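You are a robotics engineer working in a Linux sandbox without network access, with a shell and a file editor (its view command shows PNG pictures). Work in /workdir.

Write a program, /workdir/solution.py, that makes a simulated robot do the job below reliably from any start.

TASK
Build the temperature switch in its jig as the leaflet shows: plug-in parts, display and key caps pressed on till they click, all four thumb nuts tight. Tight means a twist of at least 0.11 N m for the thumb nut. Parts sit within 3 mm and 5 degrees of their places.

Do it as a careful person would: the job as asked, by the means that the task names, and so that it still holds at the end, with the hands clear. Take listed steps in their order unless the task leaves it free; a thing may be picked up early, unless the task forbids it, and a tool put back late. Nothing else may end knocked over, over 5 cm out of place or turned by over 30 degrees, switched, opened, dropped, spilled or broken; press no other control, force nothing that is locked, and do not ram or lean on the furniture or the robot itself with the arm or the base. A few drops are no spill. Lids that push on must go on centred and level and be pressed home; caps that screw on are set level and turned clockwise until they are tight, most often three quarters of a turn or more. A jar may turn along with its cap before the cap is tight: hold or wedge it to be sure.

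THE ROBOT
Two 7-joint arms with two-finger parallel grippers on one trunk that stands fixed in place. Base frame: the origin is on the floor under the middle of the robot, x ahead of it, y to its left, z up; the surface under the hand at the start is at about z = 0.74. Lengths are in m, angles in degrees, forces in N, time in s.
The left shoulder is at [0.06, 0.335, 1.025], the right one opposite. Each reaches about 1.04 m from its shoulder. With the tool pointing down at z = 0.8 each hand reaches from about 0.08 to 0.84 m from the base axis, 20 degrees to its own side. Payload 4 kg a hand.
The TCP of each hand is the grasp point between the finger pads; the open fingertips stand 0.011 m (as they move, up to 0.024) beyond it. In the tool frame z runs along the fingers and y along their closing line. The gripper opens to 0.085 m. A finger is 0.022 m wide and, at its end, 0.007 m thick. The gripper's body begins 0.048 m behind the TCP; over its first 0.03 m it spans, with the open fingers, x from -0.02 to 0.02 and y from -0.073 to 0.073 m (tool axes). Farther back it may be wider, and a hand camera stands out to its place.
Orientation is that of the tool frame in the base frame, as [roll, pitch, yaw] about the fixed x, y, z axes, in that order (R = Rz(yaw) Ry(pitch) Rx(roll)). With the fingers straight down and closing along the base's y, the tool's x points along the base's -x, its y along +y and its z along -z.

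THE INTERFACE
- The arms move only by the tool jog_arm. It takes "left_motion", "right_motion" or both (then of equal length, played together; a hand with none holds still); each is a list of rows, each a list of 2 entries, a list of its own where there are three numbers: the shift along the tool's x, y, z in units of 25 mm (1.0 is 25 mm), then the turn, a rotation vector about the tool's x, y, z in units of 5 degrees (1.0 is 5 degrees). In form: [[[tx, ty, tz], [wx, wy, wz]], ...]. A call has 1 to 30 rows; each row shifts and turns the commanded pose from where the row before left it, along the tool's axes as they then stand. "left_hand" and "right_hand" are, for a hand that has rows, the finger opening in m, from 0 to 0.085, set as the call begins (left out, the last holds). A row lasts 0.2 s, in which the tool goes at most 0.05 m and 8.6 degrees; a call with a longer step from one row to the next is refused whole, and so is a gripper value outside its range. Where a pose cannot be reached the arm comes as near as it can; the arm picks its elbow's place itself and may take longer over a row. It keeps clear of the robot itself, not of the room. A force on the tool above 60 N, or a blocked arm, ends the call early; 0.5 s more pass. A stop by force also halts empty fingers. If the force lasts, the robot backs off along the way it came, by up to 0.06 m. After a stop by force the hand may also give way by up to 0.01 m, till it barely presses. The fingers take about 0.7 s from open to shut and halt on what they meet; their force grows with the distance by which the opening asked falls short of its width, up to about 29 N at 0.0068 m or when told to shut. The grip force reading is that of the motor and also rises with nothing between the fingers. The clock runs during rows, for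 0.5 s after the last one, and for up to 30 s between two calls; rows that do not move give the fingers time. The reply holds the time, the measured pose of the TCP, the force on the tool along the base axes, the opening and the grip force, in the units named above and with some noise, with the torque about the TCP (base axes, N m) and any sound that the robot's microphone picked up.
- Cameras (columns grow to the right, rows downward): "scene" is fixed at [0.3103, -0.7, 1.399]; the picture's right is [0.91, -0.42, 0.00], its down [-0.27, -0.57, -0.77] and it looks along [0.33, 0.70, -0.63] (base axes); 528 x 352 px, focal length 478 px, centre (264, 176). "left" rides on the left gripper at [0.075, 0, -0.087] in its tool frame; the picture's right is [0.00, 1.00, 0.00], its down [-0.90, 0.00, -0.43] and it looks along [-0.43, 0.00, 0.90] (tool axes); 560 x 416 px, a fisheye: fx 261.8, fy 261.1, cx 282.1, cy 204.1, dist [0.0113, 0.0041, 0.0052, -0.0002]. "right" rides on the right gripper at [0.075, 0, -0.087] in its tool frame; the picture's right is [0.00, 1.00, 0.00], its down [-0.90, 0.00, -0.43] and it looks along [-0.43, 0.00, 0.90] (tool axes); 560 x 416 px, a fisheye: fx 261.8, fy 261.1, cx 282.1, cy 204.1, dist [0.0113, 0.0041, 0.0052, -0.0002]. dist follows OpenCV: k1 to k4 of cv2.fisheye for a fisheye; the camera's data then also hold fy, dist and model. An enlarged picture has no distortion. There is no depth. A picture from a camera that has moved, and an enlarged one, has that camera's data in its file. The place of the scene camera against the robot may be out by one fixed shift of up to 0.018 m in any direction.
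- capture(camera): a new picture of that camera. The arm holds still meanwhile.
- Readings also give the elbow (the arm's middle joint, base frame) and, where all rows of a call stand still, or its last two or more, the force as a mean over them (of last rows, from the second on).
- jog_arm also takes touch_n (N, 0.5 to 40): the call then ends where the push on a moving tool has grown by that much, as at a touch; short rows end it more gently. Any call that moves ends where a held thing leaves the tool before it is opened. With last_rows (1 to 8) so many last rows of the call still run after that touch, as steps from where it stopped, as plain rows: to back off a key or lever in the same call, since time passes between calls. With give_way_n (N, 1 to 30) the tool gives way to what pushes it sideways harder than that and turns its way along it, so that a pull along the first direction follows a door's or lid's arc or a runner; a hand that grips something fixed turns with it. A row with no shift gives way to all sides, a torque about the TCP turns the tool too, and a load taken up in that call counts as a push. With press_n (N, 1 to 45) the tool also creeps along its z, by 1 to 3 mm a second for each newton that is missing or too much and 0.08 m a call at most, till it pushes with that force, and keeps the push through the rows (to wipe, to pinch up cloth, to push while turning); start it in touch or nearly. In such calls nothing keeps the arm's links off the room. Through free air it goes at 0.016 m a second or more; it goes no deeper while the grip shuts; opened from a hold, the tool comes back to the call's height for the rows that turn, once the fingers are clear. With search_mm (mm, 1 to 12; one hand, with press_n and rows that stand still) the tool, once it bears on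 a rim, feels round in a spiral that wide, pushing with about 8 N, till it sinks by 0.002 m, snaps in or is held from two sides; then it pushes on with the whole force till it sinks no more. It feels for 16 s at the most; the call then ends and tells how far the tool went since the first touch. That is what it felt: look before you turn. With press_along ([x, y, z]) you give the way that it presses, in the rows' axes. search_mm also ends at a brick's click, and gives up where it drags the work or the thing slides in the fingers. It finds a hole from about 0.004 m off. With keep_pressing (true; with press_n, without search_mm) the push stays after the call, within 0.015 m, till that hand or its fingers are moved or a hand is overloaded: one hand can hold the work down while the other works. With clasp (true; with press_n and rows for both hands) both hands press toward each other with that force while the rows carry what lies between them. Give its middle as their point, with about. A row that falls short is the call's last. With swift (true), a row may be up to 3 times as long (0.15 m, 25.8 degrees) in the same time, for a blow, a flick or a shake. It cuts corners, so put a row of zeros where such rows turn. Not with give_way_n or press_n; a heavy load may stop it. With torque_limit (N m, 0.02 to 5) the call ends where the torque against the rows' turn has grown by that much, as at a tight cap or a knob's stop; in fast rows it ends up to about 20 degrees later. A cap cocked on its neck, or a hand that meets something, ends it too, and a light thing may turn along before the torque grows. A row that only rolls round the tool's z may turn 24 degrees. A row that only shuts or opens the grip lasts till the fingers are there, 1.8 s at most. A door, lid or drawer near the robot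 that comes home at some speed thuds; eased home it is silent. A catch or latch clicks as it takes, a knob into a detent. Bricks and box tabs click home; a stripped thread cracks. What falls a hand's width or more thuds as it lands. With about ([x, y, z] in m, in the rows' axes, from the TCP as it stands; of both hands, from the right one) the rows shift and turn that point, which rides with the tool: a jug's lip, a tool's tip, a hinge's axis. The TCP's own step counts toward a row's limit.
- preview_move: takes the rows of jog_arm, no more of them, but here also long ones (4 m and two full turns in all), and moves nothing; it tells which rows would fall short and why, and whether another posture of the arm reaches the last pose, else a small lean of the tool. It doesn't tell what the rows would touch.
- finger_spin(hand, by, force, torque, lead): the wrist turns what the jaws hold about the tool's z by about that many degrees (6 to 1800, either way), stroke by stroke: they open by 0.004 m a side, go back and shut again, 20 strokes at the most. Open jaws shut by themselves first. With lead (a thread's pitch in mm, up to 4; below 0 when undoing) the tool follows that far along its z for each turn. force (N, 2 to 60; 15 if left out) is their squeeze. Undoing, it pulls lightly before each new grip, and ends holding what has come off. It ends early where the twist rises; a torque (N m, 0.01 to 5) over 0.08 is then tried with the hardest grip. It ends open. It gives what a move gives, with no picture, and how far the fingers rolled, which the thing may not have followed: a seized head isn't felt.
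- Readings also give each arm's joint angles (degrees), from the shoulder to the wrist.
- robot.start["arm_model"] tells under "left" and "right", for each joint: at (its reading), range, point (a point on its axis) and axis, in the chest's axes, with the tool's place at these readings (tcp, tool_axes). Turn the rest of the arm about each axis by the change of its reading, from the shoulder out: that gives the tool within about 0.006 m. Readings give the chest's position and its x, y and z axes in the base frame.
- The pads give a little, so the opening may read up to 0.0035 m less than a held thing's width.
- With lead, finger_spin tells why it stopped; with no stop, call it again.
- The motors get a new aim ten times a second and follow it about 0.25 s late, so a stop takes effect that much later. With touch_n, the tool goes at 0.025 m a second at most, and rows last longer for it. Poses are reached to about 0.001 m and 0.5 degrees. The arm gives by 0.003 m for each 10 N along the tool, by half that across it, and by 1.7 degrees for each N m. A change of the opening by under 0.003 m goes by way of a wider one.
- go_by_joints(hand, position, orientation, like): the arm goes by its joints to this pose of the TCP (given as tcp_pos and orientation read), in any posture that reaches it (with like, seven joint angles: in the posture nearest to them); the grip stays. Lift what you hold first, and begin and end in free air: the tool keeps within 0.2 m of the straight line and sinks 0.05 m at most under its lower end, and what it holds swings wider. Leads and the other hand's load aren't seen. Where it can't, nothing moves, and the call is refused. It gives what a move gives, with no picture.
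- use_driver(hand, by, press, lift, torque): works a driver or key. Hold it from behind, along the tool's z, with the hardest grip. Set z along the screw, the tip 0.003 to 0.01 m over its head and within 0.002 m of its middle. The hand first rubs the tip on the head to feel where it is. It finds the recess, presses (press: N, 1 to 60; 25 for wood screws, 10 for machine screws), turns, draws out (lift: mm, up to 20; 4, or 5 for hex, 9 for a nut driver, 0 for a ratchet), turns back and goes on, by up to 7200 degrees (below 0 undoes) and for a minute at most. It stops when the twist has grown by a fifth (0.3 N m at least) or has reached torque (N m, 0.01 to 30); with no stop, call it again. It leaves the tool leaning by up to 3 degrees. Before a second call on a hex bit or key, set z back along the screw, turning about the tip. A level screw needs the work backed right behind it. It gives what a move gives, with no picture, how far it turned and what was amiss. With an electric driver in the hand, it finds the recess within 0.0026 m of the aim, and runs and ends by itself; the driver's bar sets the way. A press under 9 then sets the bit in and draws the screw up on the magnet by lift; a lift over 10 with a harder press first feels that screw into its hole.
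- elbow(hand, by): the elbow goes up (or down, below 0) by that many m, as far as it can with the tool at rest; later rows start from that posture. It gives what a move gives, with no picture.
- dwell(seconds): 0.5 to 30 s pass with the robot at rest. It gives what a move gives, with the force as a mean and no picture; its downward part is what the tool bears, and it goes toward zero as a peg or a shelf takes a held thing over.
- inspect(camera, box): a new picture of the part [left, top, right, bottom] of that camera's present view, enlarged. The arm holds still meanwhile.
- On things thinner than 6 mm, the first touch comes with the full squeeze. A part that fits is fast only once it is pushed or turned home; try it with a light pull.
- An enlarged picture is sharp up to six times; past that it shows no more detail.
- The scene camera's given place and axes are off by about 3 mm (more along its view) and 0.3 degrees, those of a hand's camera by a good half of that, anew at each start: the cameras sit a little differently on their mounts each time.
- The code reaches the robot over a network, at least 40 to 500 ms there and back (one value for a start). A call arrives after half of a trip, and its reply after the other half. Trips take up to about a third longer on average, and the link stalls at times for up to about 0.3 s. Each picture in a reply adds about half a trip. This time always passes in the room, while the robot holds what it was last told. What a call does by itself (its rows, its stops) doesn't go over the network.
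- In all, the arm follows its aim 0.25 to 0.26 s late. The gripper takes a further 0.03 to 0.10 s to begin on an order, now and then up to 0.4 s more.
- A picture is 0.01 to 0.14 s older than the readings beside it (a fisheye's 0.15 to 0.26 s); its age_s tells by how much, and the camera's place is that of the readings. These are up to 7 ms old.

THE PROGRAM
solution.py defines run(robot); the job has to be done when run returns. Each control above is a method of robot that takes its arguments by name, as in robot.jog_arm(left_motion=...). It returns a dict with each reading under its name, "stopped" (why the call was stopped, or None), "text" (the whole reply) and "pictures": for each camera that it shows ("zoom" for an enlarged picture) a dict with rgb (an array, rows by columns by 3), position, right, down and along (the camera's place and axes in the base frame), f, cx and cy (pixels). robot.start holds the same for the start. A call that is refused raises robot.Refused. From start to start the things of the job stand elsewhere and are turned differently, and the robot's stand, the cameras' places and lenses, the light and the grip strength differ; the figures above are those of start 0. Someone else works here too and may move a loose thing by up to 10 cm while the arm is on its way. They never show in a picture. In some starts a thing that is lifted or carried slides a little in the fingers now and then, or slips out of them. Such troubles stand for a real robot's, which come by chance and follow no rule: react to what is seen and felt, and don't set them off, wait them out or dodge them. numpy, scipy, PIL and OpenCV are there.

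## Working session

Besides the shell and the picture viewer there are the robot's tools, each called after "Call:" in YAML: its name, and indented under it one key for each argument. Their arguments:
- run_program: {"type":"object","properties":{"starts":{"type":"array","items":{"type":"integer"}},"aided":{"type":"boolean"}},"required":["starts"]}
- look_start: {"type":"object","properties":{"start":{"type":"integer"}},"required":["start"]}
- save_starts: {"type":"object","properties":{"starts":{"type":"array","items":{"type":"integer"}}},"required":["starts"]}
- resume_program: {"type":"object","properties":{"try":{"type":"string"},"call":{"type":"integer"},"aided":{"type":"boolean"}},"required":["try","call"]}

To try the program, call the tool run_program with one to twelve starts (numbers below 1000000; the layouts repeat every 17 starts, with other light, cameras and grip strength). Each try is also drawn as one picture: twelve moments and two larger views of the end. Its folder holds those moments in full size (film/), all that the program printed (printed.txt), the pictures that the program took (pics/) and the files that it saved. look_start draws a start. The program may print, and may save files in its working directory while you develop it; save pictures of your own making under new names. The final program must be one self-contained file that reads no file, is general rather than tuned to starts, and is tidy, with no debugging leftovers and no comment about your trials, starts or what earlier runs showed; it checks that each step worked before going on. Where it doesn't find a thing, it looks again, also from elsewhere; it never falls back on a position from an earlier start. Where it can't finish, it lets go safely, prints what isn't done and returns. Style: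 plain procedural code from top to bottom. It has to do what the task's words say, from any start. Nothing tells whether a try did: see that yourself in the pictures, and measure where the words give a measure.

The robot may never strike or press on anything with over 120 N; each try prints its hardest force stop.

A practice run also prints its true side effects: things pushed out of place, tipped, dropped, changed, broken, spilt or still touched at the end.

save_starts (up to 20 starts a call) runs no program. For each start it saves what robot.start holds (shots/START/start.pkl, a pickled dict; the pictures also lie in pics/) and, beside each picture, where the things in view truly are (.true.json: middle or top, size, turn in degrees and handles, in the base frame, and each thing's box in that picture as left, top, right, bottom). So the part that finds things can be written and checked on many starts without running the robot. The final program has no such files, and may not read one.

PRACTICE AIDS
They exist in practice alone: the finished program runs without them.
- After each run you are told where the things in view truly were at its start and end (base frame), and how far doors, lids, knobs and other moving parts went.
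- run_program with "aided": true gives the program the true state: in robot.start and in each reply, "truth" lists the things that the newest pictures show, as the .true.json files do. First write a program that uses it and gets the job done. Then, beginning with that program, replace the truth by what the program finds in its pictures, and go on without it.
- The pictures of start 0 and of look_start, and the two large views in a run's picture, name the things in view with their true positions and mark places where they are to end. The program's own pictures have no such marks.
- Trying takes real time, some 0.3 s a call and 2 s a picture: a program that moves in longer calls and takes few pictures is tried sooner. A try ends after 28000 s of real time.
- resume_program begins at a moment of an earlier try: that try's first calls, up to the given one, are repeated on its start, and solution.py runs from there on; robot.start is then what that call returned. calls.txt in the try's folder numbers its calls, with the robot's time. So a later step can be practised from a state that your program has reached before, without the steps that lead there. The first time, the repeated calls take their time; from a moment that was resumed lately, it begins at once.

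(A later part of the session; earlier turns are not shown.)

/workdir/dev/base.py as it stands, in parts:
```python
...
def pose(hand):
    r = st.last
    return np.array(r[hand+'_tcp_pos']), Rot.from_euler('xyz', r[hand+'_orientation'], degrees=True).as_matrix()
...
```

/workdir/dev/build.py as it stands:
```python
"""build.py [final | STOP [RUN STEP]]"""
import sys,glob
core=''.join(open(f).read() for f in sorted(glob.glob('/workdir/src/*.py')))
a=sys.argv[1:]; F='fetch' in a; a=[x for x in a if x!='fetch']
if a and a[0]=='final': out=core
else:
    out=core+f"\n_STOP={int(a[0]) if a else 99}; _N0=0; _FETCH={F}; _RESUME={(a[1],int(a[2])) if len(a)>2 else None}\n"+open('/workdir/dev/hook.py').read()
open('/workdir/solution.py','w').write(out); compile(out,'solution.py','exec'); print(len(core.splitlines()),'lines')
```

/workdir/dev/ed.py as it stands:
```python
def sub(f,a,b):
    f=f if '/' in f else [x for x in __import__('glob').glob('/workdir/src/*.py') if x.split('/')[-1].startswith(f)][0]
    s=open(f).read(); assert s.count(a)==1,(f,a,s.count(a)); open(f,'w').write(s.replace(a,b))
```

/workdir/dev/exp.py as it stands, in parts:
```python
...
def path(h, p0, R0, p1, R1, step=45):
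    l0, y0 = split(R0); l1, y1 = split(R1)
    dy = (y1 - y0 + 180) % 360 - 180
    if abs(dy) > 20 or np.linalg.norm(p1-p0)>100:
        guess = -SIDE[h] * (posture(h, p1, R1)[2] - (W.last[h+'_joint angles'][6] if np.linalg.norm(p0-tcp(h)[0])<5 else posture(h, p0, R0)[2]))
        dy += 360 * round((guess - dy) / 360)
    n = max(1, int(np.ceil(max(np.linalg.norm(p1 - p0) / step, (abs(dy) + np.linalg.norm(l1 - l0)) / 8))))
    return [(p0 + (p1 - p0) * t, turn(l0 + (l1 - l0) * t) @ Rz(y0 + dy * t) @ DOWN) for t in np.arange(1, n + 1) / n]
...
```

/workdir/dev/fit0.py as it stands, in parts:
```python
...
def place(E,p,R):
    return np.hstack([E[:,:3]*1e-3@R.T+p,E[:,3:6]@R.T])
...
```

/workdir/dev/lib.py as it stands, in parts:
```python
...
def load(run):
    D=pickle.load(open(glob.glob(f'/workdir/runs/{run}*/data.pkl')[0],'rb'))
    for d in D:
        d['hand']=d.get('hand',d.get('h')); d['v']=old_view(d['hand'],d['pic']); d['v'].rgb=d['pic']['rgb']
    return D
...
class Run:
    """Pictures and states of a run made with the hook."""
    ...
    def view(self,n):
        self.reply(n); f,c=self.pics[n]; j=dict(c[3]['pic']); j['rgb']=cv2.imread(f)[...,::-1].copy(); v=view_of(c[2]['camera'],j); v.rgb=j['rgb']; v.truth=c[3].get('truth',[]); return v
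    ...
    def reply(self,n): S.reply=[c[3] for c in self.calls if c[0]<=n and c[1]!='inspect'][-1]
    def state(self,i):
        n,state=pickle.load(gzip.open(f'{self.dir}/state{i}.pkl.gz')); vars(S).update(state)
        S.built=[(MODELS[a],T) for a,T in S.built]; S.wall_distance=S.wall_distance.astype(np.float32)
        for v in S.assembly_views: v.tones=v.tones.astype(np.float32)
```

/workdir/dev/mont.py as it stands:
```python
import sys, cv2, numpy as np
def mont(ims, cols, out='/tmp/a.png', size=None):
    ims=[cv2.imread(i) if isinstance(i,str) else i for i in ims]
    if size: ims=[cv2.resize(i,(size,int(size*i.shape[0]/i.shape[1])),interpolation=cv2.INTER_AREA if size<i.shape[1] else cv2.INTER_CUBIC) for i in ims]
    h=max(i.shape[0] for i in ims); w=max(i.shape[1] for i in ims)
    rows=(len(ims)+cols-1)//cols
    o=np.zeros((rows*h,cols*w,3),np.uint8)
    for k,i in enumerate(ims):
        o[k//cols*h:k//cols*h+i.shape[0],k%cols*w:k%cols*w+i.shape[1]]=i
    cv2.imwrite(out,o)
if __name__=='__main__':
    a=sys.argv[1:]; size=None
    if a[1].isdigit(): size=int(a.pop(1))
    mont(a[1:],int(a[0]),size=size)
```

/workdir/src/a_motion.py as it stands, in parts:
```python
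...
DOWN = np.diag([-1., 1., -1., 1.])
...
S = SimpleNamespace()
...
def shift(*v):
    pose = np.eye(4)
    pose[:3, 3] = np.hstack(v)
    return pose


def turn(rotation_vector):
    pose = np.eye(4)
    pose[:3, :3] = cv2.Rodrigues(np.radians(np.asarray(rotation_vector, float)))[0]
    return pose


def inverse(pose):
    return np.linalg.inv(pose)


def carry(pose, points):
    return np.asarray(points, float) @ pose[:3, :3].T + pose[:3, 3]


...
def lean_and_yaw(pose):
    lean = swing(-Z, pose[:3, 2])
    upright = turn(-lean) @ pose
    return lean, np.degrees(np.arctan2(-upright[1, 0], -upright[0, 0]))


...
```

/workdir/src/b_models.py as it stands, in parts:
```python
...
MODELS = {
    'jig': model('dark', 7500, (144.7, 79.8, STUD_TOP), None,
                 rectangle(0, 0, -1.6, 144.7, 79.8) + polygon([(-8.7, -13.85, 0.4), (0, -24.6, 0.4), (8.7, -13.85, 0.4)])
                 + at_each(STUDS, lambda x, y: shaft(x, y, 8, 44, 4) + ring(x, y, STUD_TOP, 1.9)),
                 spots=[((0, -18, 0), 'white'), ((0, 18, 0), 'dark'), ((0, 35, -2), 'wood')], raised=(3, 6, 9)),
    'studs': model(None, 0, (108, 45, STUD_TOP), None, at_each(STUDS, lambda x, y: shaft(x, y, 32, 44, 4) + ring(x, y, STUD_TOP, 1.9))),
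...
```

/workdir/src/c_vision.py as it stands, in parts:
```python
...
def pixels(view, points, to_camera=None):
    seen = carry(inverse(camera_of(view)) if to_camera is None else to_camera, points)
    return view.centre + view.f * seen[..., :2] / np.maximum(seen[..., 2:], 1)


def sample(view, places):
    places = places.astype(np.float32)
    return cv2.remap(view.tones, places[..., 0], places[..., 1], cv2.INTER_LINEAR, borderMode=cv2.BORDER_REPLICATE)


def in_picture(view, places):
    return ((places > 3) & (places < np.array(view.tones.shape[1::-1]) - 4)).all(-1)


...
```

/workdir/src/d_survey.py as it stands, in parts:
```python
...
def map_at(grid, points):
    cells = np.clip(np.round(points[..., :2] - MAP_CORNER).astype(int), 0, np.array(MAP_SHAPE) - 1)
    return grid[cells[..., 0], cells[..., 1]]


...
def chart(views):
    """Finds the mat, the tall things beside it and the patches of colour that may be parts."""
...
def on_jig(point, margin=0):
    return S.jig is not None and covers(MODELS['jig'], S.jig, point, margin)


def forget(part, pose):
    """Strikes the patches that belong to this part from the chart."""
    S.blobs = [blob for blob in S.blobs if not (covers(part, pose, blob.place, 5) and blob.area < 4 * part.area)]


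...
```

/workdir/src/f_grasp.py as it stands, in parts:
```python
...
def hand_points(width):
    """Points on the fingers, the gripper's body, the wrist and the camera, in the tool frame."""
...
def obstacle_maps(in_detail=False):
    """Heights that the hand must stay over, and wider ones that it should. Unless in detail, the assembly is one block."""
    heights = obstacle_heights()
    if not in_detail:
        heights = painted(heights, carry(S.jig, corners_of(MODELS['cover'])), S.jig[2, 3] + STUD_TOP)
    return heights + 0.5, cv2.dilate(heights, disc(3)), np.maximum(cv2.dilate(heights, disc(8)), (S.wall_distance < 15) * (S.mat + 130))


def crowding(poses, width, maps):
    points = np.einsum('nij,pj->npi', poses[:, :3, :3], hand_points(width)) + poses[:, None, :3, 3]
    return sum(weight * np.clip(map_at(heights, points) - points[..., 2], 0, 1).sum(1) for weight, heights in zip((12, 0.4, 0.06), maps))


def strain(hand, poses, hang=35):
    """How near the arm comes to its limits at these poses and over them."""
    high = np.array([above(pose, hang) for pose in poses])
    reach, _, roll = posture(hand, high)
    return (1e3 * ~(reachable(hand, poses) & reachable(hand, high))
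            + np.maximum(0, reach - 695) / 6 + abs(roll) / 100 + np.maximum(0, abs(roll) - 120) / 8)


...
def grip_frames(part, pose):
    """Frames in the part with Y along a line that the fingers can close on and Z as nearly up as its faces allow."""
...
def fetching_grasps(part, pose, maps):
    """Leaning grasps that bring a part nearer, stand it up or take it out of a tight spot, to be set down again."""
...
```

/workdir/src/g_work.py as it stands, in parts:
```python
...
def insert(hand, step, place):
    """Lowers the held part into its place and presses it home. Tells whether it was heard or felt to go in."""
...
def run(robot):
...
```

View /tmp/a.png

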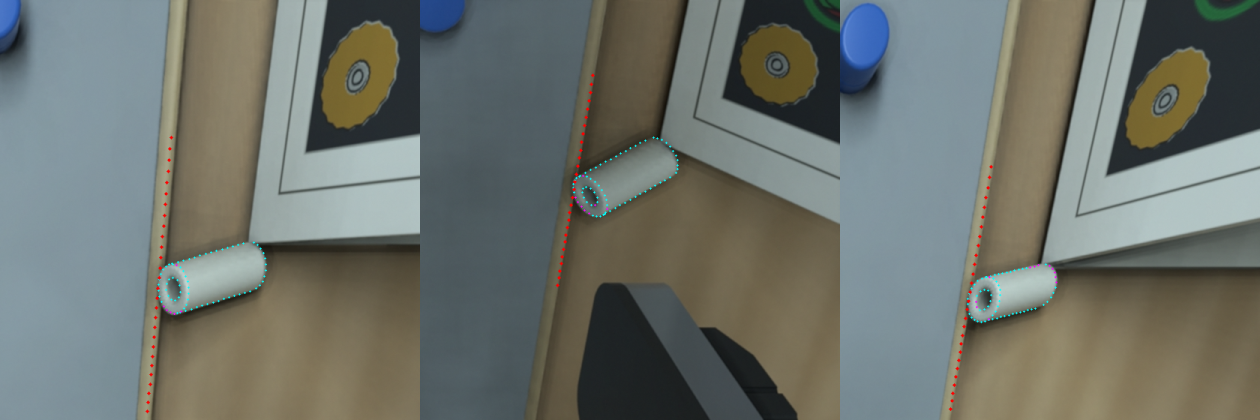

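```bash
cd /workdir && cat > /tmp/t.py <<'E'
exec(open('/workdir/dev/lib.py').read())
R=Run('022_start43'); R.state(0)
ov=[n for n in sorted(R.pics) if R.pics[n][1][3]['pic']['position'][2]>1.08]
fs=[]
for g in range(0,len(ov)-7,8):
    views=[R.view(n) for n in ov[g:g+8]]; chart(views)
    print(ov[g],S.cast,[(b.colour,round(b.area),b.place[:2].round().tolist()) for b in S.blobs if np.linalg.norm(b.place[:2]-[563,-89])<20])
    for i,v in enumerate(views):
        uv=pixels(v,np.array([563,-89,769.]))
        if in_picture(v,uv[None])[0]:
            t=sample(v,uv[None,None])[0,0]; print('   ',v.hand,'red,blue',(t[::2]-t[1]-S.cast[v.hand]).round(2),t.mean().round(2))
            if g<9:
                cv2.imwrite(f'/tmp/v{g}{i}.png',cv2.resize(cv2.getRectSubPix(v.rgb[...,::-1].copy(),(160,160),(float(uv[0]),float(uv[1]))),None,fx=2,fy=2)); fs.append(f'/tmp/v{g}{i}.png')
import subprocess; subprocess.run(['python3','dev/mont.py','4','320']+fs)
E
python3 /tmp/t.py; grep -n "def colours" -A 16 src/c_vision.py | head -5
```

```text
4 {'left': array([-0.01,  0.01], dtype=float32), 'right': array([0.01, 0.  ], dtype=float32)} [('orange', 30, [560.0, -89.0])]
    right red,blue [ 0.36 -0.34] 5.11
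155 {'left': array([-0.01,  0.01], dtype=float32), 'right': array([0.01, 0.  ], dtype=float32)} [('orange', 32, [561.0, -90.0])]
    right red,blue [ 0.37 -0.36] 5.2
177 {'left': array([-0.01,  0.01], dtype=float32), 'right': array([ 0.01, -0.  ], dtype=float32)} [('wood', 144, [561.0, -86.0])]
    right red,blue [ 0.15 -0.15] 5.43
199 {'left': array([-0.01,  0.01], dtype=float32), 'right': array([0.01, 0.  ], dtype=float32)} [('orange', 130, [563.0, -89.0]), ('wood', 20, [563.0, -94.0]), ('wood', 30, [549.0, -95.0])]
    right red,blue [ 0.48 -0.68] 4.88
    left red,blue [ 0.49 -0.77] 4.92
61:def colours(hand, tones, ground_light):
62-    """Masks of the colours that matter, with the camera's colour cast taken out."""
63-    red, blue = np.moveaxis(tones[..., ::2] - tones[..., 1:2] - S.cast[hand], -1, 0)
64-    light = tones.mean(-1) - ground_light
65-    grey = np.hypot(red, blue) < 0.11
```

View /tmp/a.png

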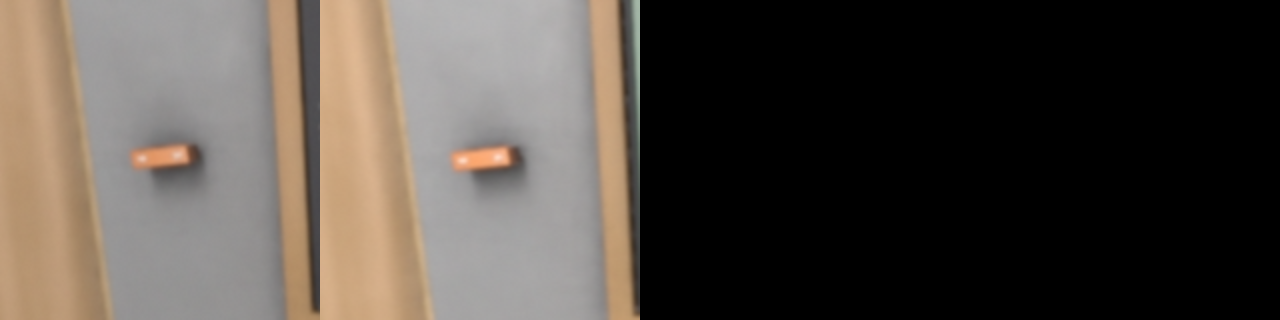

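```bash
cd /workdir && python3 - <<'E'
import sys; sys.path.insert(0,'/workdir/dev')
from ed import sub
sub('e_',"""    blobs = [blob for blob in S.blobs if abs(np.log(blob.area / part.area)) < (0.7 if part.large else 1.4)
             and (blob.colour == part.colour or any_colour and blob.colour != 'wood') and not on_jig(blob.place, -4)
             and map_at(S.wall_distance, blob.place) > part.size[1] / 2 - 15]""","""    least, most = (0.45, 2) if part.large else (0.12, 4)
    blobs = [blob for blob in S.blobs if least < blob.area / part.area < most and (blob.colour == part.colour or any_colour)
             and not on_jig(blob.place, -4) and map_at(S.wall_distance, blob.place) > part.size[1] / 2 - 15]""")
sub('e_',"((0, 0), (0, 0), (-50, 60), (40, -50))","((0, 0), (0, 0), (-50, 60), (40, -50), (-40, -25), (45, 35))")
sub('e_',"again == 3","again > 2")
sub('f_',"""        for pitch, roll, aside in product(pitches, rolls, (0,) if part.large else (0, -3, 3, -6, 6, -9, 9, -12, 12)):""",
"""        for pitch, roll, aside in product(pitches, rolls, (0,) if part.large else np.arange(-12, 12.1, pace)):""")
sub('f_',"""    options, middle = [], Z * part.size[2] / 2
    for frame in grip_frames(part, pose):""","""    options, middle, frames = [], Z * part.size[2] / 2, grip_frames(part, pose)
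    pace = 3 if len(frames) > 4 or part.large else 1.5
    for frame in frames:""")
sub('f_',"for depth in (deepest, deepest - 3):","for depth in deepest - np.arange(0, 11 - 2 * pace, pace):")
sub('f_',"best = np.argsort(costs)[:1500]\n        for k","best = np.argsort(costs)[:2500]\n        for k")
sub('f_',"grasp.cost += 30 * sum(","grasp.cost += 60 * sum(")
E
sed -i 's/^R=Run.*/R=Run("022_start37"); R.state(8); R.reply(325); part=MODELS["pillar"]; pose=pickle.load(open("\/tmp\/pose37.pkl","rb"))/' /tmp/t.py
cat > /tmp/t.py <<'E'
exec(open('/workdir/dev/lib.py').read())
R=Run("022_start37"); R.state(8); R.reply(325); part=MODELS["pillar"]; pose=pickle.load(open("/tmp/pose37.pkl","rb"))
forget(part,pose); maps=obstacle_maps()
t=time.time(); G=fetching_grasps(part,pose,maps); print(time.time()-t)
G=[g for g in G if g.cost<1e3]; G.sort(key=lambda g:g.cost); print(len(G))
for g in G[:14]:
    T=g.pose@inverse(g.held); l,y=lean_and_yaw(T); print(round(g.cost),g.hand,T[:3,3].round(1),l[:2].round(),round(y),'up',g.rest[2,:3].round(2),'crowd',crowding(T[None],g.gap,maps).round(),'strain',strain(g.hand,T[None]).round())
for T in (shift(810.3,-146.9,772.5)@turn([3.1,-12.5,0])@turn(Z*-165.8)@DOWN,shift(802.8,-148.7,775.3)@turn([5.4,-21.3,0])@turn(Z*-166)@DOWN):
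    P=carry(T,hand_points(19)); d=map_at(maps[0],P)-P[:,2]; print(np.column_stack([P,d])[d>0].round(1))
print(maps[0][790-300:840-300:2,580-130]); print(maps[0][790-300:840-300:2,580-160])
E
python3 /tmp/t.py
```

```text
1.261007308959961
566
122 right [ 803.4 -148.5  773.3] [  5. -21.] -166 up [-0. -0.  1.] crowd [64.] strain [0.]
126 right [ 801.8 -148.9  773.3] [  5. -21.] -166 up [-0. -0.  1.] crowd [68.] strain [0.]
127 right [ 803.4 -148.5  773.3] [  5. -21.] -166 up [-0.17 -0.01  0.98] crowd [64.] strain [0.]
131 right [ 801.8 -148.9  773.3] [  5. -21.] -166 up [-0.17 -0.01  0.98] crowd [68.] strain [0.]
135 right [ 804.2 -148.3  773.3] [  4. -17.] -166 up [-0. -0.  1.] crowd [78.] strain [0.]
137 right [ 800.3 -149.2  773.3] [  5. -21.] -166 up [-0. -0.  1.] crowd [79.] strain [0.]
139 right [ 802.7 -148.7  773.3] [  4. -17.] -166 up [-0. -0.  1.] crowd [81.] strain [0.]
140 right [ 804.2 -148.3  773.3] [  4. -17.] -166 up [-0.17 -0.01  0.98] crowd [78.] strain [0.]
142 right [ 805.  -148.1  773.3] [  5. -21.] -166 up [-0. -0.  1.] crowd [82.] strain [0.]
142 right [ 800.3 -149.2  773.3] [  5. -21.] -166 up [-0.17 -0.01  0.98] crowd [79.] strain [0.]
144 right [ 802.7 -148.7  773.3] [  4. -17.] -166 up [-0.17 -0.01  0.98] crowd [81.] strain [0.]
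146 right [ 805.  -148.1  773.3] [  5. -21.] -166 up [-0.17 -0.01  0.98] crowd [82.] strain [0.]
147 right [ 804.  -148.3  771.9] [  5. -21.] -166 up [-0. -0.  1.] crowd [90.] strain [0.]
149 right [ 804.5 -148.2  770.5] [  5. -21.] -166 up [-0. -0.  1.] crowd [93.] strain [0.]
[[ 817.6 -135.3  750.2    1.2]
 [ 816.7 -131.9  750.2    0.5]
 [ 820.6 -134.5  750.9    8.9]
 [ 819.7 -131.1  750.9   10.3]
 [ 818.9 -127.7  750.9    6.8]
 [ 823.5 -133.8  751.6   15.1]
 [ 822.7 -130.4  751.6   20.1]
 [ 821.8 -127.   751.6   16.6]
 [ 819.7 -134.7  754.8    2.9]
 [ 818.8 -131.3  754.8    2.9]
 [ 822.7 -134.   755.5   10.6]
 [ 821.8 -130.6  755.5   12.7]
 [ 821.  -127.2  755.5    9.2]
 [ 821.2 -134.4  762.3    0.2]
 [ 861.1 -111.3  855.5   16.2]
 [ 886.6 -104.8  861.5   48.1]
 [ 882.9 -105.7  878.1   25.8]
 [ 878.6 -106.8  897.6    0. ]
 [ 889.3 -115.5  861.5   14.4]]
[[ 798.4 -136.4  749.     2.2]
 [ 797.6 -133.   749.     2.2]]
[751.2  751.2  751.2  751.2  751.2  740.2  740.2  740.2  740.2  740.2  740.2  740.2  740.2  747.2  754.2  761.2  768.2  775.2  782.15 783.57 784.96 785.7  787.07 788.46 789.83]
[751.2 751.2 751.2 751.2 751.2 740.2 740.2 740.2 740.2 740.2 740.2 740.2 740.2 740.2 740.2 740.2 740.2 740.2 740.2 740.2 740.2 740.2 740.2 740.2 740.2]
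```

```bash
cd /workdir && cat > dev/ends.sh <<'E'
#!/bin/bash
# ends.sh RUN : last close picture(s) of each start of a run -> /tmp/a.png
fs=""; for d in /workdir/runs/$1_*; do fs="$fs $(ls $d/pics/*_zoom.png | sort -V | tail -${2:-1})"; done
python3 /workdir/dev/mont.py 4 ${3:-400} $fs
E
chmod +x dev/ends.sh; dev/ends.sh 022 2 380; python3 dev/build.py
```

```text
1381 lines
```

View /tmp/a.png

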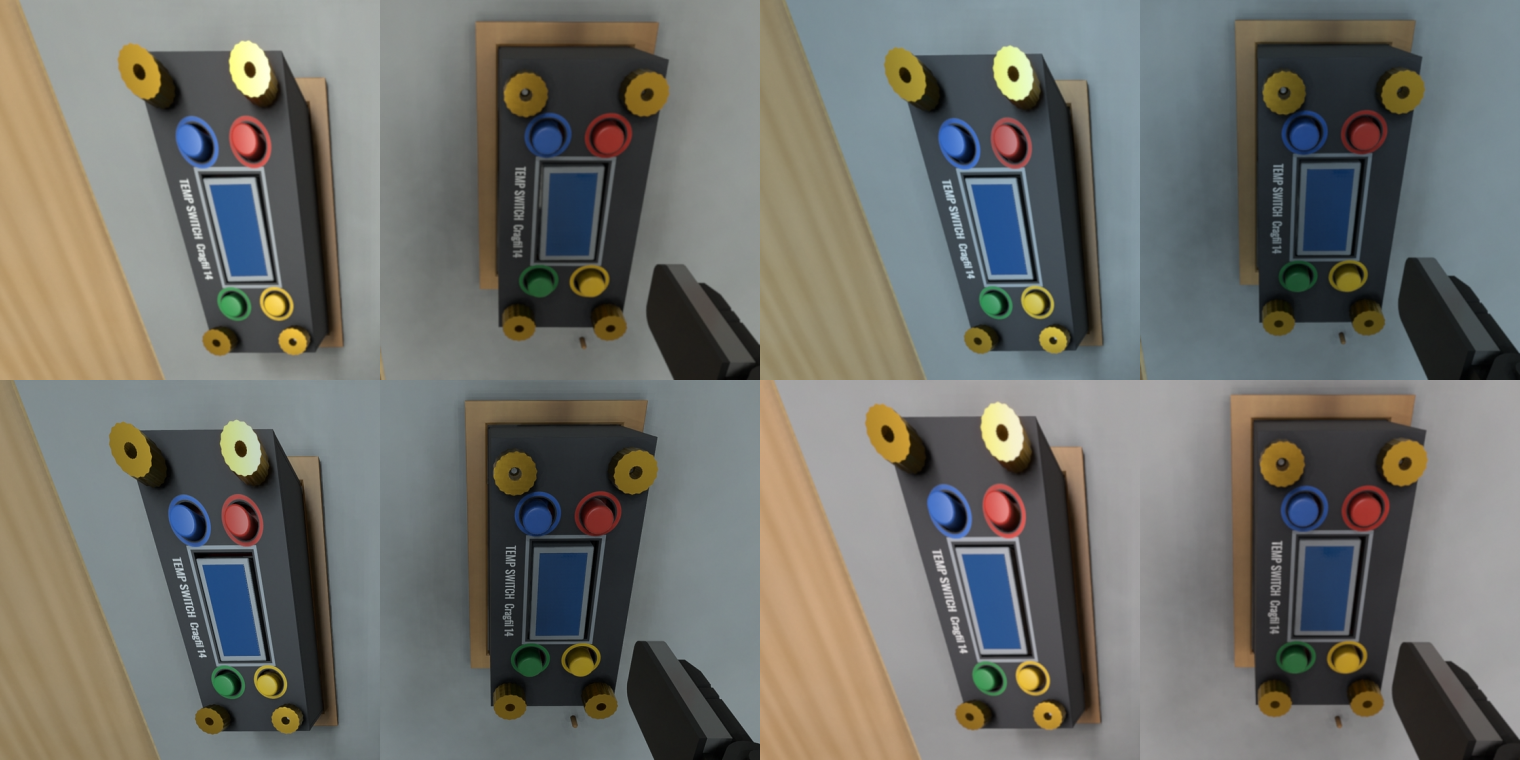

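```bash
cd /workdir && grep -h "'by'" runs/022_start34/log.txt | tail -7 | cut -c1-420; cat runs/022_start34/calls.txt | tail -12 | cut -c1-260
```

```text
    #653 t2090 r r0 {'by': 360, 'force': 20, 'torque': 0.15, 'lead': 0.7} [569.8 -81.4 827.7] lean [ 0.4 -0.2] yaw 44.1 F[-0.1, -0.8, 0.7] w23.1 j[60.4, -140.1] {'fingers rolled': 360.0, 'strokes': 3} 
    #655 t2122 r r0 {'by': 360, 'force': 20, 'torque': 0.15, 'lead': 0.7} [570.5 -80.9 827.3] lean [ 0.3 -0.3] yaw 44.3 F[-0.7, -0.6, 0.1] w22.1 j[60.4, -140.2] {'fingers rolled': 360.0, 'strokes': 3} 
    #657 t2146 r r0 {'by': 360, 'force': 20, 'torque': 0.15, 'lead': 0.7} [570.6 -81.5 829.6] lean [0.  0.4] yaw 177.9 F[-0.8, -0.3, 0.0] w22.1 j[56.9, -27.2] {'fingers rolled': 43.0, 'strokes': 3} the twist at the wrist rose to the torque asked for
    #667 t2173 r r0 {'by': 360, 'force': 20, 'torque': 0.15, 'lead': 0.7} [611.  -80.7 828.9] lean [0.  0.2] yaw -103.1 F[-0.5, -0.6, -0.7] w21.8 j[62.9, 43.1] {'fingers rolled': 2.0, 'strokes': 2} the twist at the wrist rose to the torque asked for
    #672 t2192 r r0 {'by': 360, 'force': 20, 'torque': 0.15, 'lead': 0.7} [569.4  23.5 829.5] lean [0.2 0.1] yaw -96.5 F[-0.2, -0.1, -0.3] w21.9 j[65.1, 39.4] {'fingers rolled': 2.0, 'strokes': 2} the twist at the wrist rose to the torque asked for
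    #677 t2211 r r0 {'by': 360, 'force': 20, 'torque': 0.15, 'lead': 0.7} [610.8  23.9 828.9] lean [-0.3  0.2] yaw -106.0 F[0.4, 0.0, 0.8] w23.4 j[71.7, 34.4] {'fingers rolled': 12.0, 'strokes': 2} the twist at the wrist rose to the torque asked for
    #683 t2231 r r0 {'by': 360, 'force': 20, 'torque': 0.15, 'lead': 0.7} [569.6 -81.2 828.9] lean [ 0.1 -0.2] yaw -97.4 F[-0.4, 0.1, 0.1] w21.9 j[57.1, 45.1] {'fingers rolled': 2.0, 'strokes': 2} the twist at the wrist rose to the torque asked for
674 2195.4 s jog_arm
675 2197.1 s jog_arm
676 2199.2 s jog_arm
677 2210.8 s finger_spin
678 2212.4 s jog_arm
679 2214.4 s jog_arm
680 2216.0 s jog_arm
681 2218.2 s jog_arm
682 2219.6 s jog_arm
683 2230.9 s finger_spin
684 2232.5 s jog_arm
685 2236.4 s jog_arm
```

Call:
run_program:
  starts: [54,40,46,48,35,49,50,44]

```text
start 54: the program ran to its end; ended at 2561 s after 774 calls; force stops 0; side effects: none; picture: runs/023_start54/film.png
truly, at the start (base frame, m): power board middle [0.58, 0.23, 0.763], turned -90.0 degrees; board pillar middle [0.81, -0.147, 0.749], turned 106.0 degrees; board pillar middle [0.662, -0.036, 0.762], turned 129.0 degrees; board pillar middle [0.778, 0.09, 0.762], turned -118.0 degrees; board pillar middle [0.658, -0.25, 0.762], turned -135.0 degrees; display board middle [0.664, 0.23, 0.765], turned -90.0 degrees; case cover middle [0.755, 0.23, 0.771], turned -90.0 degrees; plug-in relay middle [0.827, 0.321, 0.748], turned 52.0 degrees; blade fuse middle [0.532, 0.08, 0.76], turned 142.0 degrees; buzzer middle [0.488, 0.192, 0.758], turned 140.0 degrees; output connector middle [0.675, 0.359, 0.759], turned 175.0 degrees; display module middle [0.529, -0.094, 0.757], turned 140.0 degrees; key cap middle [0.707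, -0.233, 0.757], turned 56.0 degrees; key cap middle [0.761, -0.102, 0.757], turned 0.0 degrees; key cap middle [0.636, -0.016, 0.757], turned 89.0 degrees; key cap middle [0.713, 0.017, 0.757], turned 77.0 degrees
truly, at the end (base frame, m): power board middle [0.59, 0.07, 0.765], turned -89.0 degrees; board pillar middle [0.61, 0.122, 0.775], turned 136.0 degrees; board pillar middle [0.571, 0.018, 0.775], turned 142.0 degrees; board pillar middle [0.611, 0.018, 0.775], turned -165.0 degrees; board pillar middle [0.569, 0.121, 0.775], turned -21.0 degrees; display board middle [0.591, 0.069, 0.79], turned -89.0 degrees; case cover middle [0.591, 0.07, 0.777], turned -90.0 degrees; plug-in relay middle [0.59, 0.105, 0.772], turned -88.0 degrees; blade fuse middle [0.59, 0.081, 0.773], turned 91.0 degrees; buzzer middle [0.591, 0.059, 0.771], turned 103.0 degrees; output connector middle [0.591, 0.035, 0.772], turned -89.0 degrees; display module middle [0.591, 0.069, 0.793], turned 90.0 degrees; key cap middle [0.602, 0.104, 0.797], turned 57.0 degrees; key cap middle [0.579, 0.103, 0.797], turned -24.0 degrees; key cap middle [0.603, 0.036, 0.797], turned 114.0 degrees; key cap middle [0.58, 0.035, 0.797], turned -176.0 degrees
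The temperature switch is built.

start 40: the program ran to its end; ended at 2317 s after 832 calls; force stops 0; side effects: none; picture: runs/023_start40/film.png
truly, at the start (base frame, m): power board middle [0.58, 0.23, 0.763], turned -90.0 degrees; board pillar middle [0.778, 0.097, 0.762], turned -117.0 degrees; board pillar middle [0.543, -0.038, 0.762], turned -138.0 degrees; board pillar middle [0.767, 0.01, 0.762], turned 145.0 degrees; board pillar middle [0.598, -0.223, 0.762], turned -24.0 degrees; display board middle [0.664, 0.23, 0.765], turned -90.0 degrees; case cover middle [0.695, 0.071, 0.771], turned 100.0 degrees; plug-in relay middle [0.81, 0.343, 0.748], turned 12.0 degrees; blade fuse middle [0.494, 0.176, 0.76], turned -157.0 degrees; buzzer middle [0.764, 0.146, 0.758], turned 155.0 degrees; output connector middle [0.793, 0.051, 0.759], turned -138.0 degrees; display module middle [0.811, -0.219, 0.752], turned 129.0 degrees; key cap middle [0.737, -0.164, 0.757], turned -163.0 degrees; key cap middle [0.779, -0.265, 0.757], turned -82.0 degrees; key cap middle [0.705, -0.21, 0.757], turned 44.0 degrees; key cap middle [0.689, -0.245, 0.757], turned 69.0 degrees
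truly, at the end (base frame, m): power board middle [0.59, 0.07, 0.765], turned -89.0 degrees; board pillar middle [0.569, 0.122, 0.775], turned -157.0 degrees; board pillar middle [0.611, 0.019, 0.775], turned -127.0 degrees; board pillar middle [0.57, 0.019, 0.775], turned -6.0 degrees; display board middle [0.59, 0.07, 0.79], turned -89.0 degrees; case cover middle [0.59, 0.07, 0.777], turned -89.0 degrees; plug-in relay middle [0.589, 0.105, 0.772], turned -89.0 degrees; blade fuse middle [0.59, 0.081, 0.773], turned 92.0 degrees; buzzer middle [0.59, 0.059, 0.771], turned 60.0 degrees; output connector middle [0.591, 0.035, 0.772], turned -89.0 degrees; display module middle [0.59, 0.07, 0.793], turned 91.0 degrees; key cap middle [0.601, 0.105, 0.797], turned -158.0 degrees; key cap middle [0.578, 0.104, 0.797], turned -176.0 degrees; key cap middle [0.602, 0.037, 0.797], turned -14.0 degrees; key cap middle [0.579, 0.036, 0.797], turned 70.0 degrees; thumb nut middle [0.611, 0.019, 0.803], turned 163.0 degrees
The temperature switch is built.

start 46: the program ran to its end; ended at 2127 s after 711 calls; force stops 0; side effects: none; picture: runs/023_start46/film.png
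truly, at the start (base frame, m): power board middle [0.58, 0.23, 0.763], turned -90.0 degrees; board pillar middle [0.692, -0.26, 0.762], turned -178.0 degrees; board pillar middle [0.526, -0.011, 0.762], turned 23.0 degrees; board pillar middle [0.668, 0.033, 0.762], turned -137.0 degrees; board pillar middle [0.524, 0.041, 0.762], turned 41.0 degrees; display board middle [0.664, 0.23, 0.765], turned -90.0 degrees; case cover middle [0.672, 0.419, 0.771], turned -170.0 degrees; plug-in relay middle [0.524, 0.091, 0.759], turned -29.0 degrees; blade fuse middle [0.769, 0.16, 0.76], turned -22.0 degrees; buzzer middle [0.529, 0.216, 0.758], turned 118.0 degrees; output connector middle [0.489, 0.219, 0.759], turned -122.0 degrees; display module middle [0.636, -0.1, 0.757], turned -84.0 degrees; key cap middle [0.771, -0.218, 0.757], turned 4.0 degrees; key cap middle [0.782, -0.111, 0.757], turned -138.0 degrees; key cap middle [0.744, -0.109, 0.757], turned 65.0 degrees; key cap middle [0.743, -0.182, 0.757], turned 30.0 degrees
truly, at the end (base frame, m): power board middle [0.59, 0.071, 0.765], turned -89.0 degrees; board pillar middle [0.571, 0.018, 0.775], turned -155.0 degrees; board pillar middle [0.61, 0.123, 0.775], turned 125.0 degrees; board pillar middle [0.612, 0.019, 0.775], turned -149.0 degrees; board pillar middle [0.569, 0.122, 0.775], turned 73.0 degrees; display board middle [0.591, 0.071, 0.79], turned -89.0 degrees; case cover middle [0.591, 0.071, 0.777], turned -90.0 degrees; plug-in relay middle [0.59, 0.106, 0.772], turned -90.0 degrees; blade fuse middle [0.59, 0.082, 0.773], turned -89.0 degrees; buzzer middle [0.59, 0.06, 0.771], turned 69.0 degrees; output connector middle [0.59, 0.036, 0.772], turned -89.0 degrees; display module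 middle [0.591, 0.071, 0.793], turned -89.0 degrees; key cap middle [0.602, 0.105, 0.797], turned 8.0 degrees; key cap middle [0.579, 0.104, 0.797], turned 168.0 degrees; key cap middle [0.603, 0.037, 0.797], turned -1.0 degrees; key cap middle [0.58, 0.036, 0.797], turned 62.0 degrees
The temperature switch is built.

start 48: the program ran to its end; ended at 2287 s after 845 calls; force stops 0; side effects: none; picture: runs/023_start48/film.png
truly, at the start (base frame, m): power board middle [0.58, 0.23, 0.763], turned -90.0 degrees; board pillar middle [0.531, -0.006, 0.762], turned -144.0 degrees; board pillar middle [0.716, -0.044, 0.762], turned -84.0 degrees; board pillar middle [0.766, -0.224, 0.762], turned -86.0 degrees; board pillar middle [0.573, -0.239, 0.762], turned -137.0 degrees; display board middle [0.664, 0.23, 0.765], turned -90.0 degrees; case cover middle [0.755, 0.23, 0.771], turned -90.0 degrees; plug-in relay middle [0.705, 0.354, 0.759], turned 173.0 degrees; blade fuse middle [0.712, 0.118, 0.76], turned -69.0 degrees; buzzer middle [0.661, 0.1, 0.758], turned 159.0 degrees; output connector middle [0.692, 0.401, 0.759], turned -114.0 degrees; display module middle [0.49, 0.255, 0.757], turned 144.0 degrees; key cap middle [0.504, 0.132, 0.757], turned 93.0 degrees; key cap middle [0.657, 0.133, 0.757], turned 153.0 degrees; key cap middle [0.753, 0.01, 0.757], turned -99.0 degrees; key cap middle [0.591, -0.033, 0.757], turned 97.0 degrees
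truly, at the end (base frame, m): power board middle [0.59, 0.07, 0.765], turned -89.0 degrees; board pillar middle [0.611, 0.019, 0.775], turned -130.0 degrees; board pillar middle [0.57, 0.018, 0.775], turned 26.0 degrees; board pillar middle [0.61, 0.123, 0.775], turned 54.0 degrees; board pillar middle [0.569, 0.122, 0.775], turned -31.0 degrees; display board middle [0.59, 0.07, 0.79], turned -89.0 degrees; case cover middle [0.59, 0.071, 0.777], turned -90.0 degrees; plug-in relay middle [0.59, 0.105, 0.772], turned -89.0 degrees; blade fuse middle [0.59, 0.081, 0.773], turned -89.0 degrees; buzzer middle [0.591, 0.059, 0.771], turned 115.0 degrees; output connector middle [0.591, 0.035, 0.772], turned 91.0 degrees; display module middle [0.59, 0.07, 0.793], turned 91.0 degrees; key cap middle [0.601, 0.105, 0.797], turned 178.0 degrees; key cap middle [0.578, 0.104, 0.797], turned 142.0 degrees; key cap middle [0.602, 0.037, 0.797], turned 164.0 degrees; key cap middle [0.579, 0.036, 0.797], turned -156.0 degrees
The temperature switch is built.

start 35: the program ran to its end; ended at 2074 s after 705 calls; force stops 0; side effects: none; picture: runs/023_start35/film.png
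truly, at the start (base frame, m): power board middle [0.58, 0.23, 0.763], turned -90.0 degrees; board pillar middle [0.486, -0.032, 0.762], turned 159.0 degrees; board pillar middle [0.765, 0.074, 0.762], turned -21.0 degrees; board pillar middle [0.593, -0.194, 0.762], turned 88.0 degrees; board pillar middle [0.591, -0.225, 0.762], turned -176.0 degrees; display board middle [0.664, 0.23, 0.765], turned -90.0 degrees; case cover middle [0.756, 0.353, 0.771], turned 15.0 degrees; plug-in relay middle [0.587, 0.419, 0.759], turned 97.0 degrees; blade fuse middle [0.727, 0.201, 0.76], turned 94.0 degrees; buzzer middle [0.667, -0.005, 0.758], turned -75.0 degrees; output connector middle [0.722, 0.127, 0.759], turned 77.0 degrees; display module middle [0.548, -0.047, 0.757], turned -114.0 degrees; key cap middle [0.809, -0.204, 0.746], turned 127.0 degrees; key cap middle [0.516, 0.217, 0.757], turned 146.0 degrees; key cap middle [0.59, -0.139, 0.757], turned -13.0 degrees; key cap middle [0.716, -0.182, 0.757], turned 54.0 degrees
truly, at the end (base frame, m): power board middle [0.589, 0.07, 0.765], turned -90.0 degrees; board pillar middle [0.611, 0.019, 0.775], turned -177.0 degrees; board pillar middle [0.568, 0.122, 0.775], turned -67.0 degrees; board pillar middle [0.61, 0.123, 0.775], turned -160.0 degrees; board pillar middle [0.57, 0.018, 0.775], turned -162.0 degrees; display board middle [0.59, 0.07, 0.79], turned -89.0 degrees; case cover middle [0.59, 0.07, 0.777], turned -90.0 degrees; plug-in relay middle [0.589, 0.105, 0.772], turned -90.0 degrees; blade fuse middle [0.589, 0.081, 0.773], turned 90.0 degrees; buzzer middle [0.589, 0.059, 0.771], turned -111.0 degrees; output connector middle [0.589, 0.035, 0.772], turned 91.0 degrees; display module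 middle [0.59, 0.07, 0.793], turned -90.0 degrees; key cap middle [0.601, 0.104, 0.797], turned 141.0 degrees; key cap middle [0.578, 0.104, 0.797], turned 163.0 degrees; key cap middle [0.602, 0.036, 0.797], turned -80.0 degrees; key cap middle [0.579, 0.036, 0.797], turned 30.0 degrees
The temperature switch is built.

start 49: the program ran to its end; ended at 2313 s after 817 calls; force stops 0; side effects: none; picture: runs/023_start49/film.png
truly, at the start (base frame, m): power board middle [0.58, 0.23, 0.763], turned -90.0 degrees; board pillar middle [0.5, 0.084, 0.762], turned 166.0 degrees; board pillar middle [0.751, 0.041, 0.762], turned 125.0 degrees; board pillar middle [0.598, -0.233, 0.762], turned 105.0 degrees; board pillar middle [0.63, -0.219, 0.762], turned -146.0 degrees; display board middle [0.664, 0.23, 0.765], turned -90.0 degrees; case cover middle [0.677, 0.412, 0.771], turned -22.0 degrees; plug-in relay middle [0.731, 0.244, 0.759], turned -113.0 degrees; blade fuse middle [0.779, 0.269, 0.76], turned -55.0 degrees; buzzer middle [0.704, 0.123, 0.758], turned 39.0 degrees; output connector middle [0.778, 0.095, 0.759], turned -140.0 degrees; display module middle [0.49, -0.062, 0.757], turned 103.0 degrees; key cap middle [0.756, 0.19, 0.757], turned -8.0 degrees; key cap middle [0.786, -0.076, 0.757], turned 168.0 degrees; key cap middle [0.644, -0.256, 0.757], turned -82.0 degrees; key cap middle [0.732, 0.077, 0.757], turned 117.0 degrees
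truly, at the end (base frame, m): power board middle [0.59, 0.071, 0.765], turned -89.0 degrees; board pillar middle [0.57, 0.018, 0.775], turned 72.0 degrees; board pillar middle [0.61, 0.123, 0.775], turned -141.0 degrees; board pillar middle [0.569, 0.122, 0.775], turned -37.0 degrees; display board middle [0.59, 0.071, 0.79], turned -89.0 degrees; case cover middle [0.591, 0.071, 0.777], turned -90.0 degrees; plug-in relay middle [0.589, 0.106, 0.772], turned -89.0 degrees; blade fuse middle [0.59, 0.082, 0.773], turned -89.0 degrees; buzzer middle [0.59, 0.06, 0.771], turned -8.0 degrees; output connector middle [0.591, 0.036, 0.772], turned 91.0 degrees; display module middle [0.59, 0.071, 0.793], turned 91.0 degrees; key cap middle [0.601, 0.105, 0.797], turned 108.0 degrees; key cap middle [0.578, 0.104, 0.797], turned 106.0 degrees; key cap middle [0.602, 0.037, 0.797], turned -139.0 degrees; key cap middle [0.579, 0.036, 0.797], turned 95.0 degrees; thumb nut middle [0.569, 0.122, 0.803], turned -75.0 degrees
The temperature switch is built.

start 50: the program ran to its end; ended at 2499 s after 831 calls; force stops 0; side effects: none; picture: runs/023_start50/film.png
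truly, at the start (base frame, m): power board middle [0.58, 0.23, 0.763], turned -90.0 degrees; board pillar middle [0.711, 0.012, 0.762], turned -81.0 degrees; board pillar middle [0.535, -0.048, 0.762], turned -134.0 degrees; board pillar middle [0.654, -0.16, 0.762], turned 14.0 degrees; board pillar middle [0.681, -0.166, 0.762], turned 130.0 degrees; display board middle [0.664, 0.23, 0.765], turned -90.0 degrees; case cover middle [0.756, 0.399, 0.771], turned 8.0 degrees; plug-in relay middle [0.779, 0.318, 0.759], turned -16.0 degrees; blade fuse middle [0.566, 0.32, 0.76], turned 149.0 degrees; buzzer middle [0.516, 0.122, 0.758], turned 118.0 degrees; output connector middle [0.718, 0.257, 0.759], turned -99.0 degrees; display module middle [0.733, 0.214, 0.757], turned 151.0 degrees; key cap middle [0.734, -0.262, 0.757], turned 58.0 degrees; key cap middle [0.507, 0.239, 0.757], turned -14.0 degrees; key cap middle [0.754, -0.172, 0.757], turned 162.0 degrees; key cap middle [0.74, -0.004, 0.757], turned 168.0 degrees
truly, at the end (base frame, m): power board middle [0.59, 0.07, 0.765], turned -90.0 degrees; board pillar middle [0.569, 0.122, 0.775], turned -55.0 degrees; board pillar middle [0.61, 0.123, 0.775], turned 128.0 degrees; board pillar middle [0.57, 0.018, 0.775], turned 66.0 degrees; display board middle [0.59, 0.07, 0.79], turned -89.0 degrees; case cover middle [0.59, 0.071, 0.777], turned -90.0 degrees; plug-in relay middle [0.59, 0.105, 0.772], turned -89.0 degrees; blade fuse middle [0.59, 0.081, 0.773], turned 90.0 degrees; buzzer middle [0.59, 0.059, 0.771], turned 86.0 degrees; output connector middle [0.59, 0.035, 0.772], turned -90.0 degrees; display module middle [0.59, 0.07, 0.793], turned 91.0 degrees; key cap middle [0.601,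 0.104, 0.797], turned 65.0 degrees; key cap middle [0.578, 0.104, 0.797], turned 2.0 degrees; key cap middle [0.602, 0.036, 0.797], turned 149.0 degrees; key cap middle [0.579, 0.036, 0.797], turned -82.0 degrees; thumb nut middle [0.57, 0.018, 0.803], turned 8.0 degrees
The temperature switch is built.

start 44: the program ran to its end; ended at 2326 s after 700 calls; force stops 0; side effects: none; picture: runs/023_start44/film.png
truly, at the start (base frame, m): power board middle [0.58, 0.08, 0.763], turned -90.0 degrees; board pillar middle [0.706, -0.311, 0.762], turned 65.0 degrees; board pillar middle [0.647, -0.126, 0.762], turned -32.0 degrees; board pillar middle [0.547, 0.0, 0.762], turned -18.0 degrees; board pillar middle [0.616, -0.4, 0.762], turned 119.0 degrees; display board middle [0.664, 0.08, 0.765], turned -90.0 degrees; case cover middle [0.755, 0.08, 0.771], turned -90.0 degrees; plug-in relay middle [0.662, 0.276, 0.759], turned 141.0 degrees; blade fuse middle [0.51, 0.107, 0.76], turned -135.0 degrees; buzzer middle [0.683, 0.19, 0.758], turned -177.0 degrees; output connector middle [0.517, -0.013, 0.759], turned 97.0 degrees; display module middle [0.765, -0.249, 0.757], turned 33.0 degrees; key cap middle [0.667, -0.063, 0.757], turned 160.0 degrees; key cap middle [0.569, -0.29, 0.757], turned 165.0 degrees; key cap middle [0.575, -0.26, 0.757], turned 152.0 degrees; key cap middle [0.504, -0.23, 0.757], turned -5.0 degrees
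truly, at the end (base frame, m): power board middle [0.59, -0.08, 0.765], turned -90.0 degrees; board pillar middle [0.61, -0.028, 0.775], turned 82.0 degrees; board pillar middle [0.611, -0.132, 0.775], turned -82.0 degrees; board pillar middle [0.569, -0.028, 0.775], turned 2.0 degrees; board pillar middle [0.57, -0.132, 0.775], turned 153.0 degrees; display board middle [0.59, -0.08, 0.79], turned -90.0 degrees; case cover middle [0.59, -0.079, 0.777], turned -90.0 degrees; plug-in relay middle [0.59, -0.045, 0.772], turned -90.0 degrees; blade fuse middle [0.59, -0.069, 0.773], turned -90.0 degrees; buzzer middle [0.59, -0.091, 0.771], turned 73.0 degrees; output connector middle [0.591, -0.115, 0.772], turned 90.0 degrees; display module middle [0.59, -0.08, 0.793], turned 90.0 degrees; key cap middle [0.601, -0.046, 0.797], turned 154.0 degrees; key cap middle [0.578, -0.046, 0.797], turned 107.0 degrees; key cap middle [0.602, -0.114, 0.797], turned 66.0 degrees; key cap middle [0.579, -0.114, 0.797], turned -14.0 degrees
The temperature switch is built.
```

```bash
cd /workdir; cp -r src /tmp/src_023; cp -r src dev/src_023; for s in 54 40 46 48 35 49 50 44; do echo "== $s charts $(grep -c '^  chart' runs/023_start$s/log.txt)"; awk '/^STEP/{s=$2" "$3} /^  (examine.*NONE|choose_grasp.*NONE|pick_up.*False|measure_in_hand.*False|insert.*\] False|tighten.*False|check_assembly.* False|chart)|left the tool|thud|crack|Error/{print s": "substr($0,1,/chart/?14:150)}' runs/023_start$s/log.txt | grep -v '^: '; done; dev/ends.sh 023 1 380
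```

```text
== 54 charts 3
8 pillar:   examine [3.2s] pillar -> NONE
8 pillar:   examine [3.3s] pillar -> NONE
8 pillar:   chart [2.0s]
8 pillar:   examine [1.6s] pillar -> NONE
8 pillar:   examine [2.6s] pillar -> NONE
8 pillar:   examine [0.3s] pillar -> NONE
== 40 charts 4
2 buzzer:   pick_up [0.0s] False share 0.06 
2 buzzer:   examine [0.3s] buzzer -> NONE
2 buzzer:   chart [2.1s]
3 fuse:   measure_in_hand [0.1s] False [ 0.91 -0.01 34.98] tilt 171.6 yaw 0.0 agree 0.85
3 fuse:   insert [0.2s] False clicked False err [-0.52 -1.75 15.72]
4 relay:     #257 t500 l r9 {'touch_n': 5} [579.8 342.4 807.7] lean [-15.2  -4. ] yaw 105.3 F[-0.8, 0.0, -0.3] w0.1 j[43.4, 72.7]  stopped in row 6 (left hand)
7 pillar:     #374 t708 l r22  [538.3  -7.3 852.6] lean [ 0.  -0.1] yaw 139.9 F[0.3, 0.0, -0.1] w0.0 j[63.7, -8.7]  stopped in row 9 (left hand): the held thing
7 pillar:   insert [0.0s] False clicked False err [ -72.13 -128.88   53.65]
7 pillar:   examine [0.3s] pillar -> NONE
7 pillar:   chart [2.0s]
== 46 charts 3
13 red:   pick_up [0.0s] False share 0.09 
13 red:   examine [0.3s] red cap -> NONE
13 red:   chart [1.9s]
== 48 charts 4
1 connector:   pick_up [0.0s] False share 0.05 
1 connector:   examine [1.1s] connector -> NONE
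1 connector:   chart [2.3s]
1 connector:     #112 t215 l r9 {'touch_n': 5} [549.  -56.9 843.6] lean [-2.   7.8] yaw 15.0 F[0.1, -0.3, -0.1] w0.0 j[78.4, 116.2]  stopped in row 2 (left hand): 
6 pillar:     #256 t464 l r11  [527.7 -43.7 846.6] lean [-14.   -8.4] yaw 120.0 F[0.1, 0.3, 0.5] w0.0 j[35.9, 16.9]  stopped in row 11 (left hand): the held thi
6 pillar:   examine [0.4s] pillar -> NONE
6 pillar:   chart [2.0s]
8 pillar:   examine [3.9s] pillar -> NONE
8 pillar:   pick_up [0.1s] False share 0.8 [-19.68   0.06  28.03] tilt 106.0 yaw -87.8
18 nut:   pick_up [0.0s] False share 0.88 
== 35 charts 2
== 49 charts 3
1 connector:   measure_in_hand [0.2s] False [ 1.32 -0.43 32.41] tilt 177.2 yaw 180.0 agree 0.83
1 connector:   insert [0.2s] False clicked False err [-0.29  2.09 17.58]
8 pillar:   examine [2.7s] pillar -> NONE
18 nut:   pick_up [0.0s] False share 0.04 
18 nut:   examine [0.6s] nut -> NONE
18 nut:   chart [2.0s]
== 50 charts 4
8 pillar:     #305 t639 r r14  [569.5  18.5 852.3] lean [0.  0.1] yaw -135.2 F[-0.1, 0.6, 0.1] w0.0 j[66.7, 9.3]  stopped in row 14 (right hand): the held thing
8 pillar:   insert [0.0s] False clicked False err [-0.39  0.91 53.01]
8 pillar:   examine [5.6s] pillar -> NONE
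8 pillar:   chart [1.8s]
8 pillar:   examine [1.4s] pillar -> NONE
8 pillar:   examine [1.5s] pillar -> NONE
9 display:     #402 t836 l r11  [591.3  70.4 841.8] lean [0.2 0. ] yaw 90.3 F[0.0, -0.2, -0.1] w0.0 j[64.4, 47.4]  stopped in row 11 (left hand): the held thing 
9 display:   insert [0.0s] False clicked False err [ 0.77  0.47 37.68]
10 green:   pick_up [0.0s] False share 0.07 
10 green:   examine [1.0s] green cap -> NONE
10 green:   chart [1.9s]
== 44 charts 2
```

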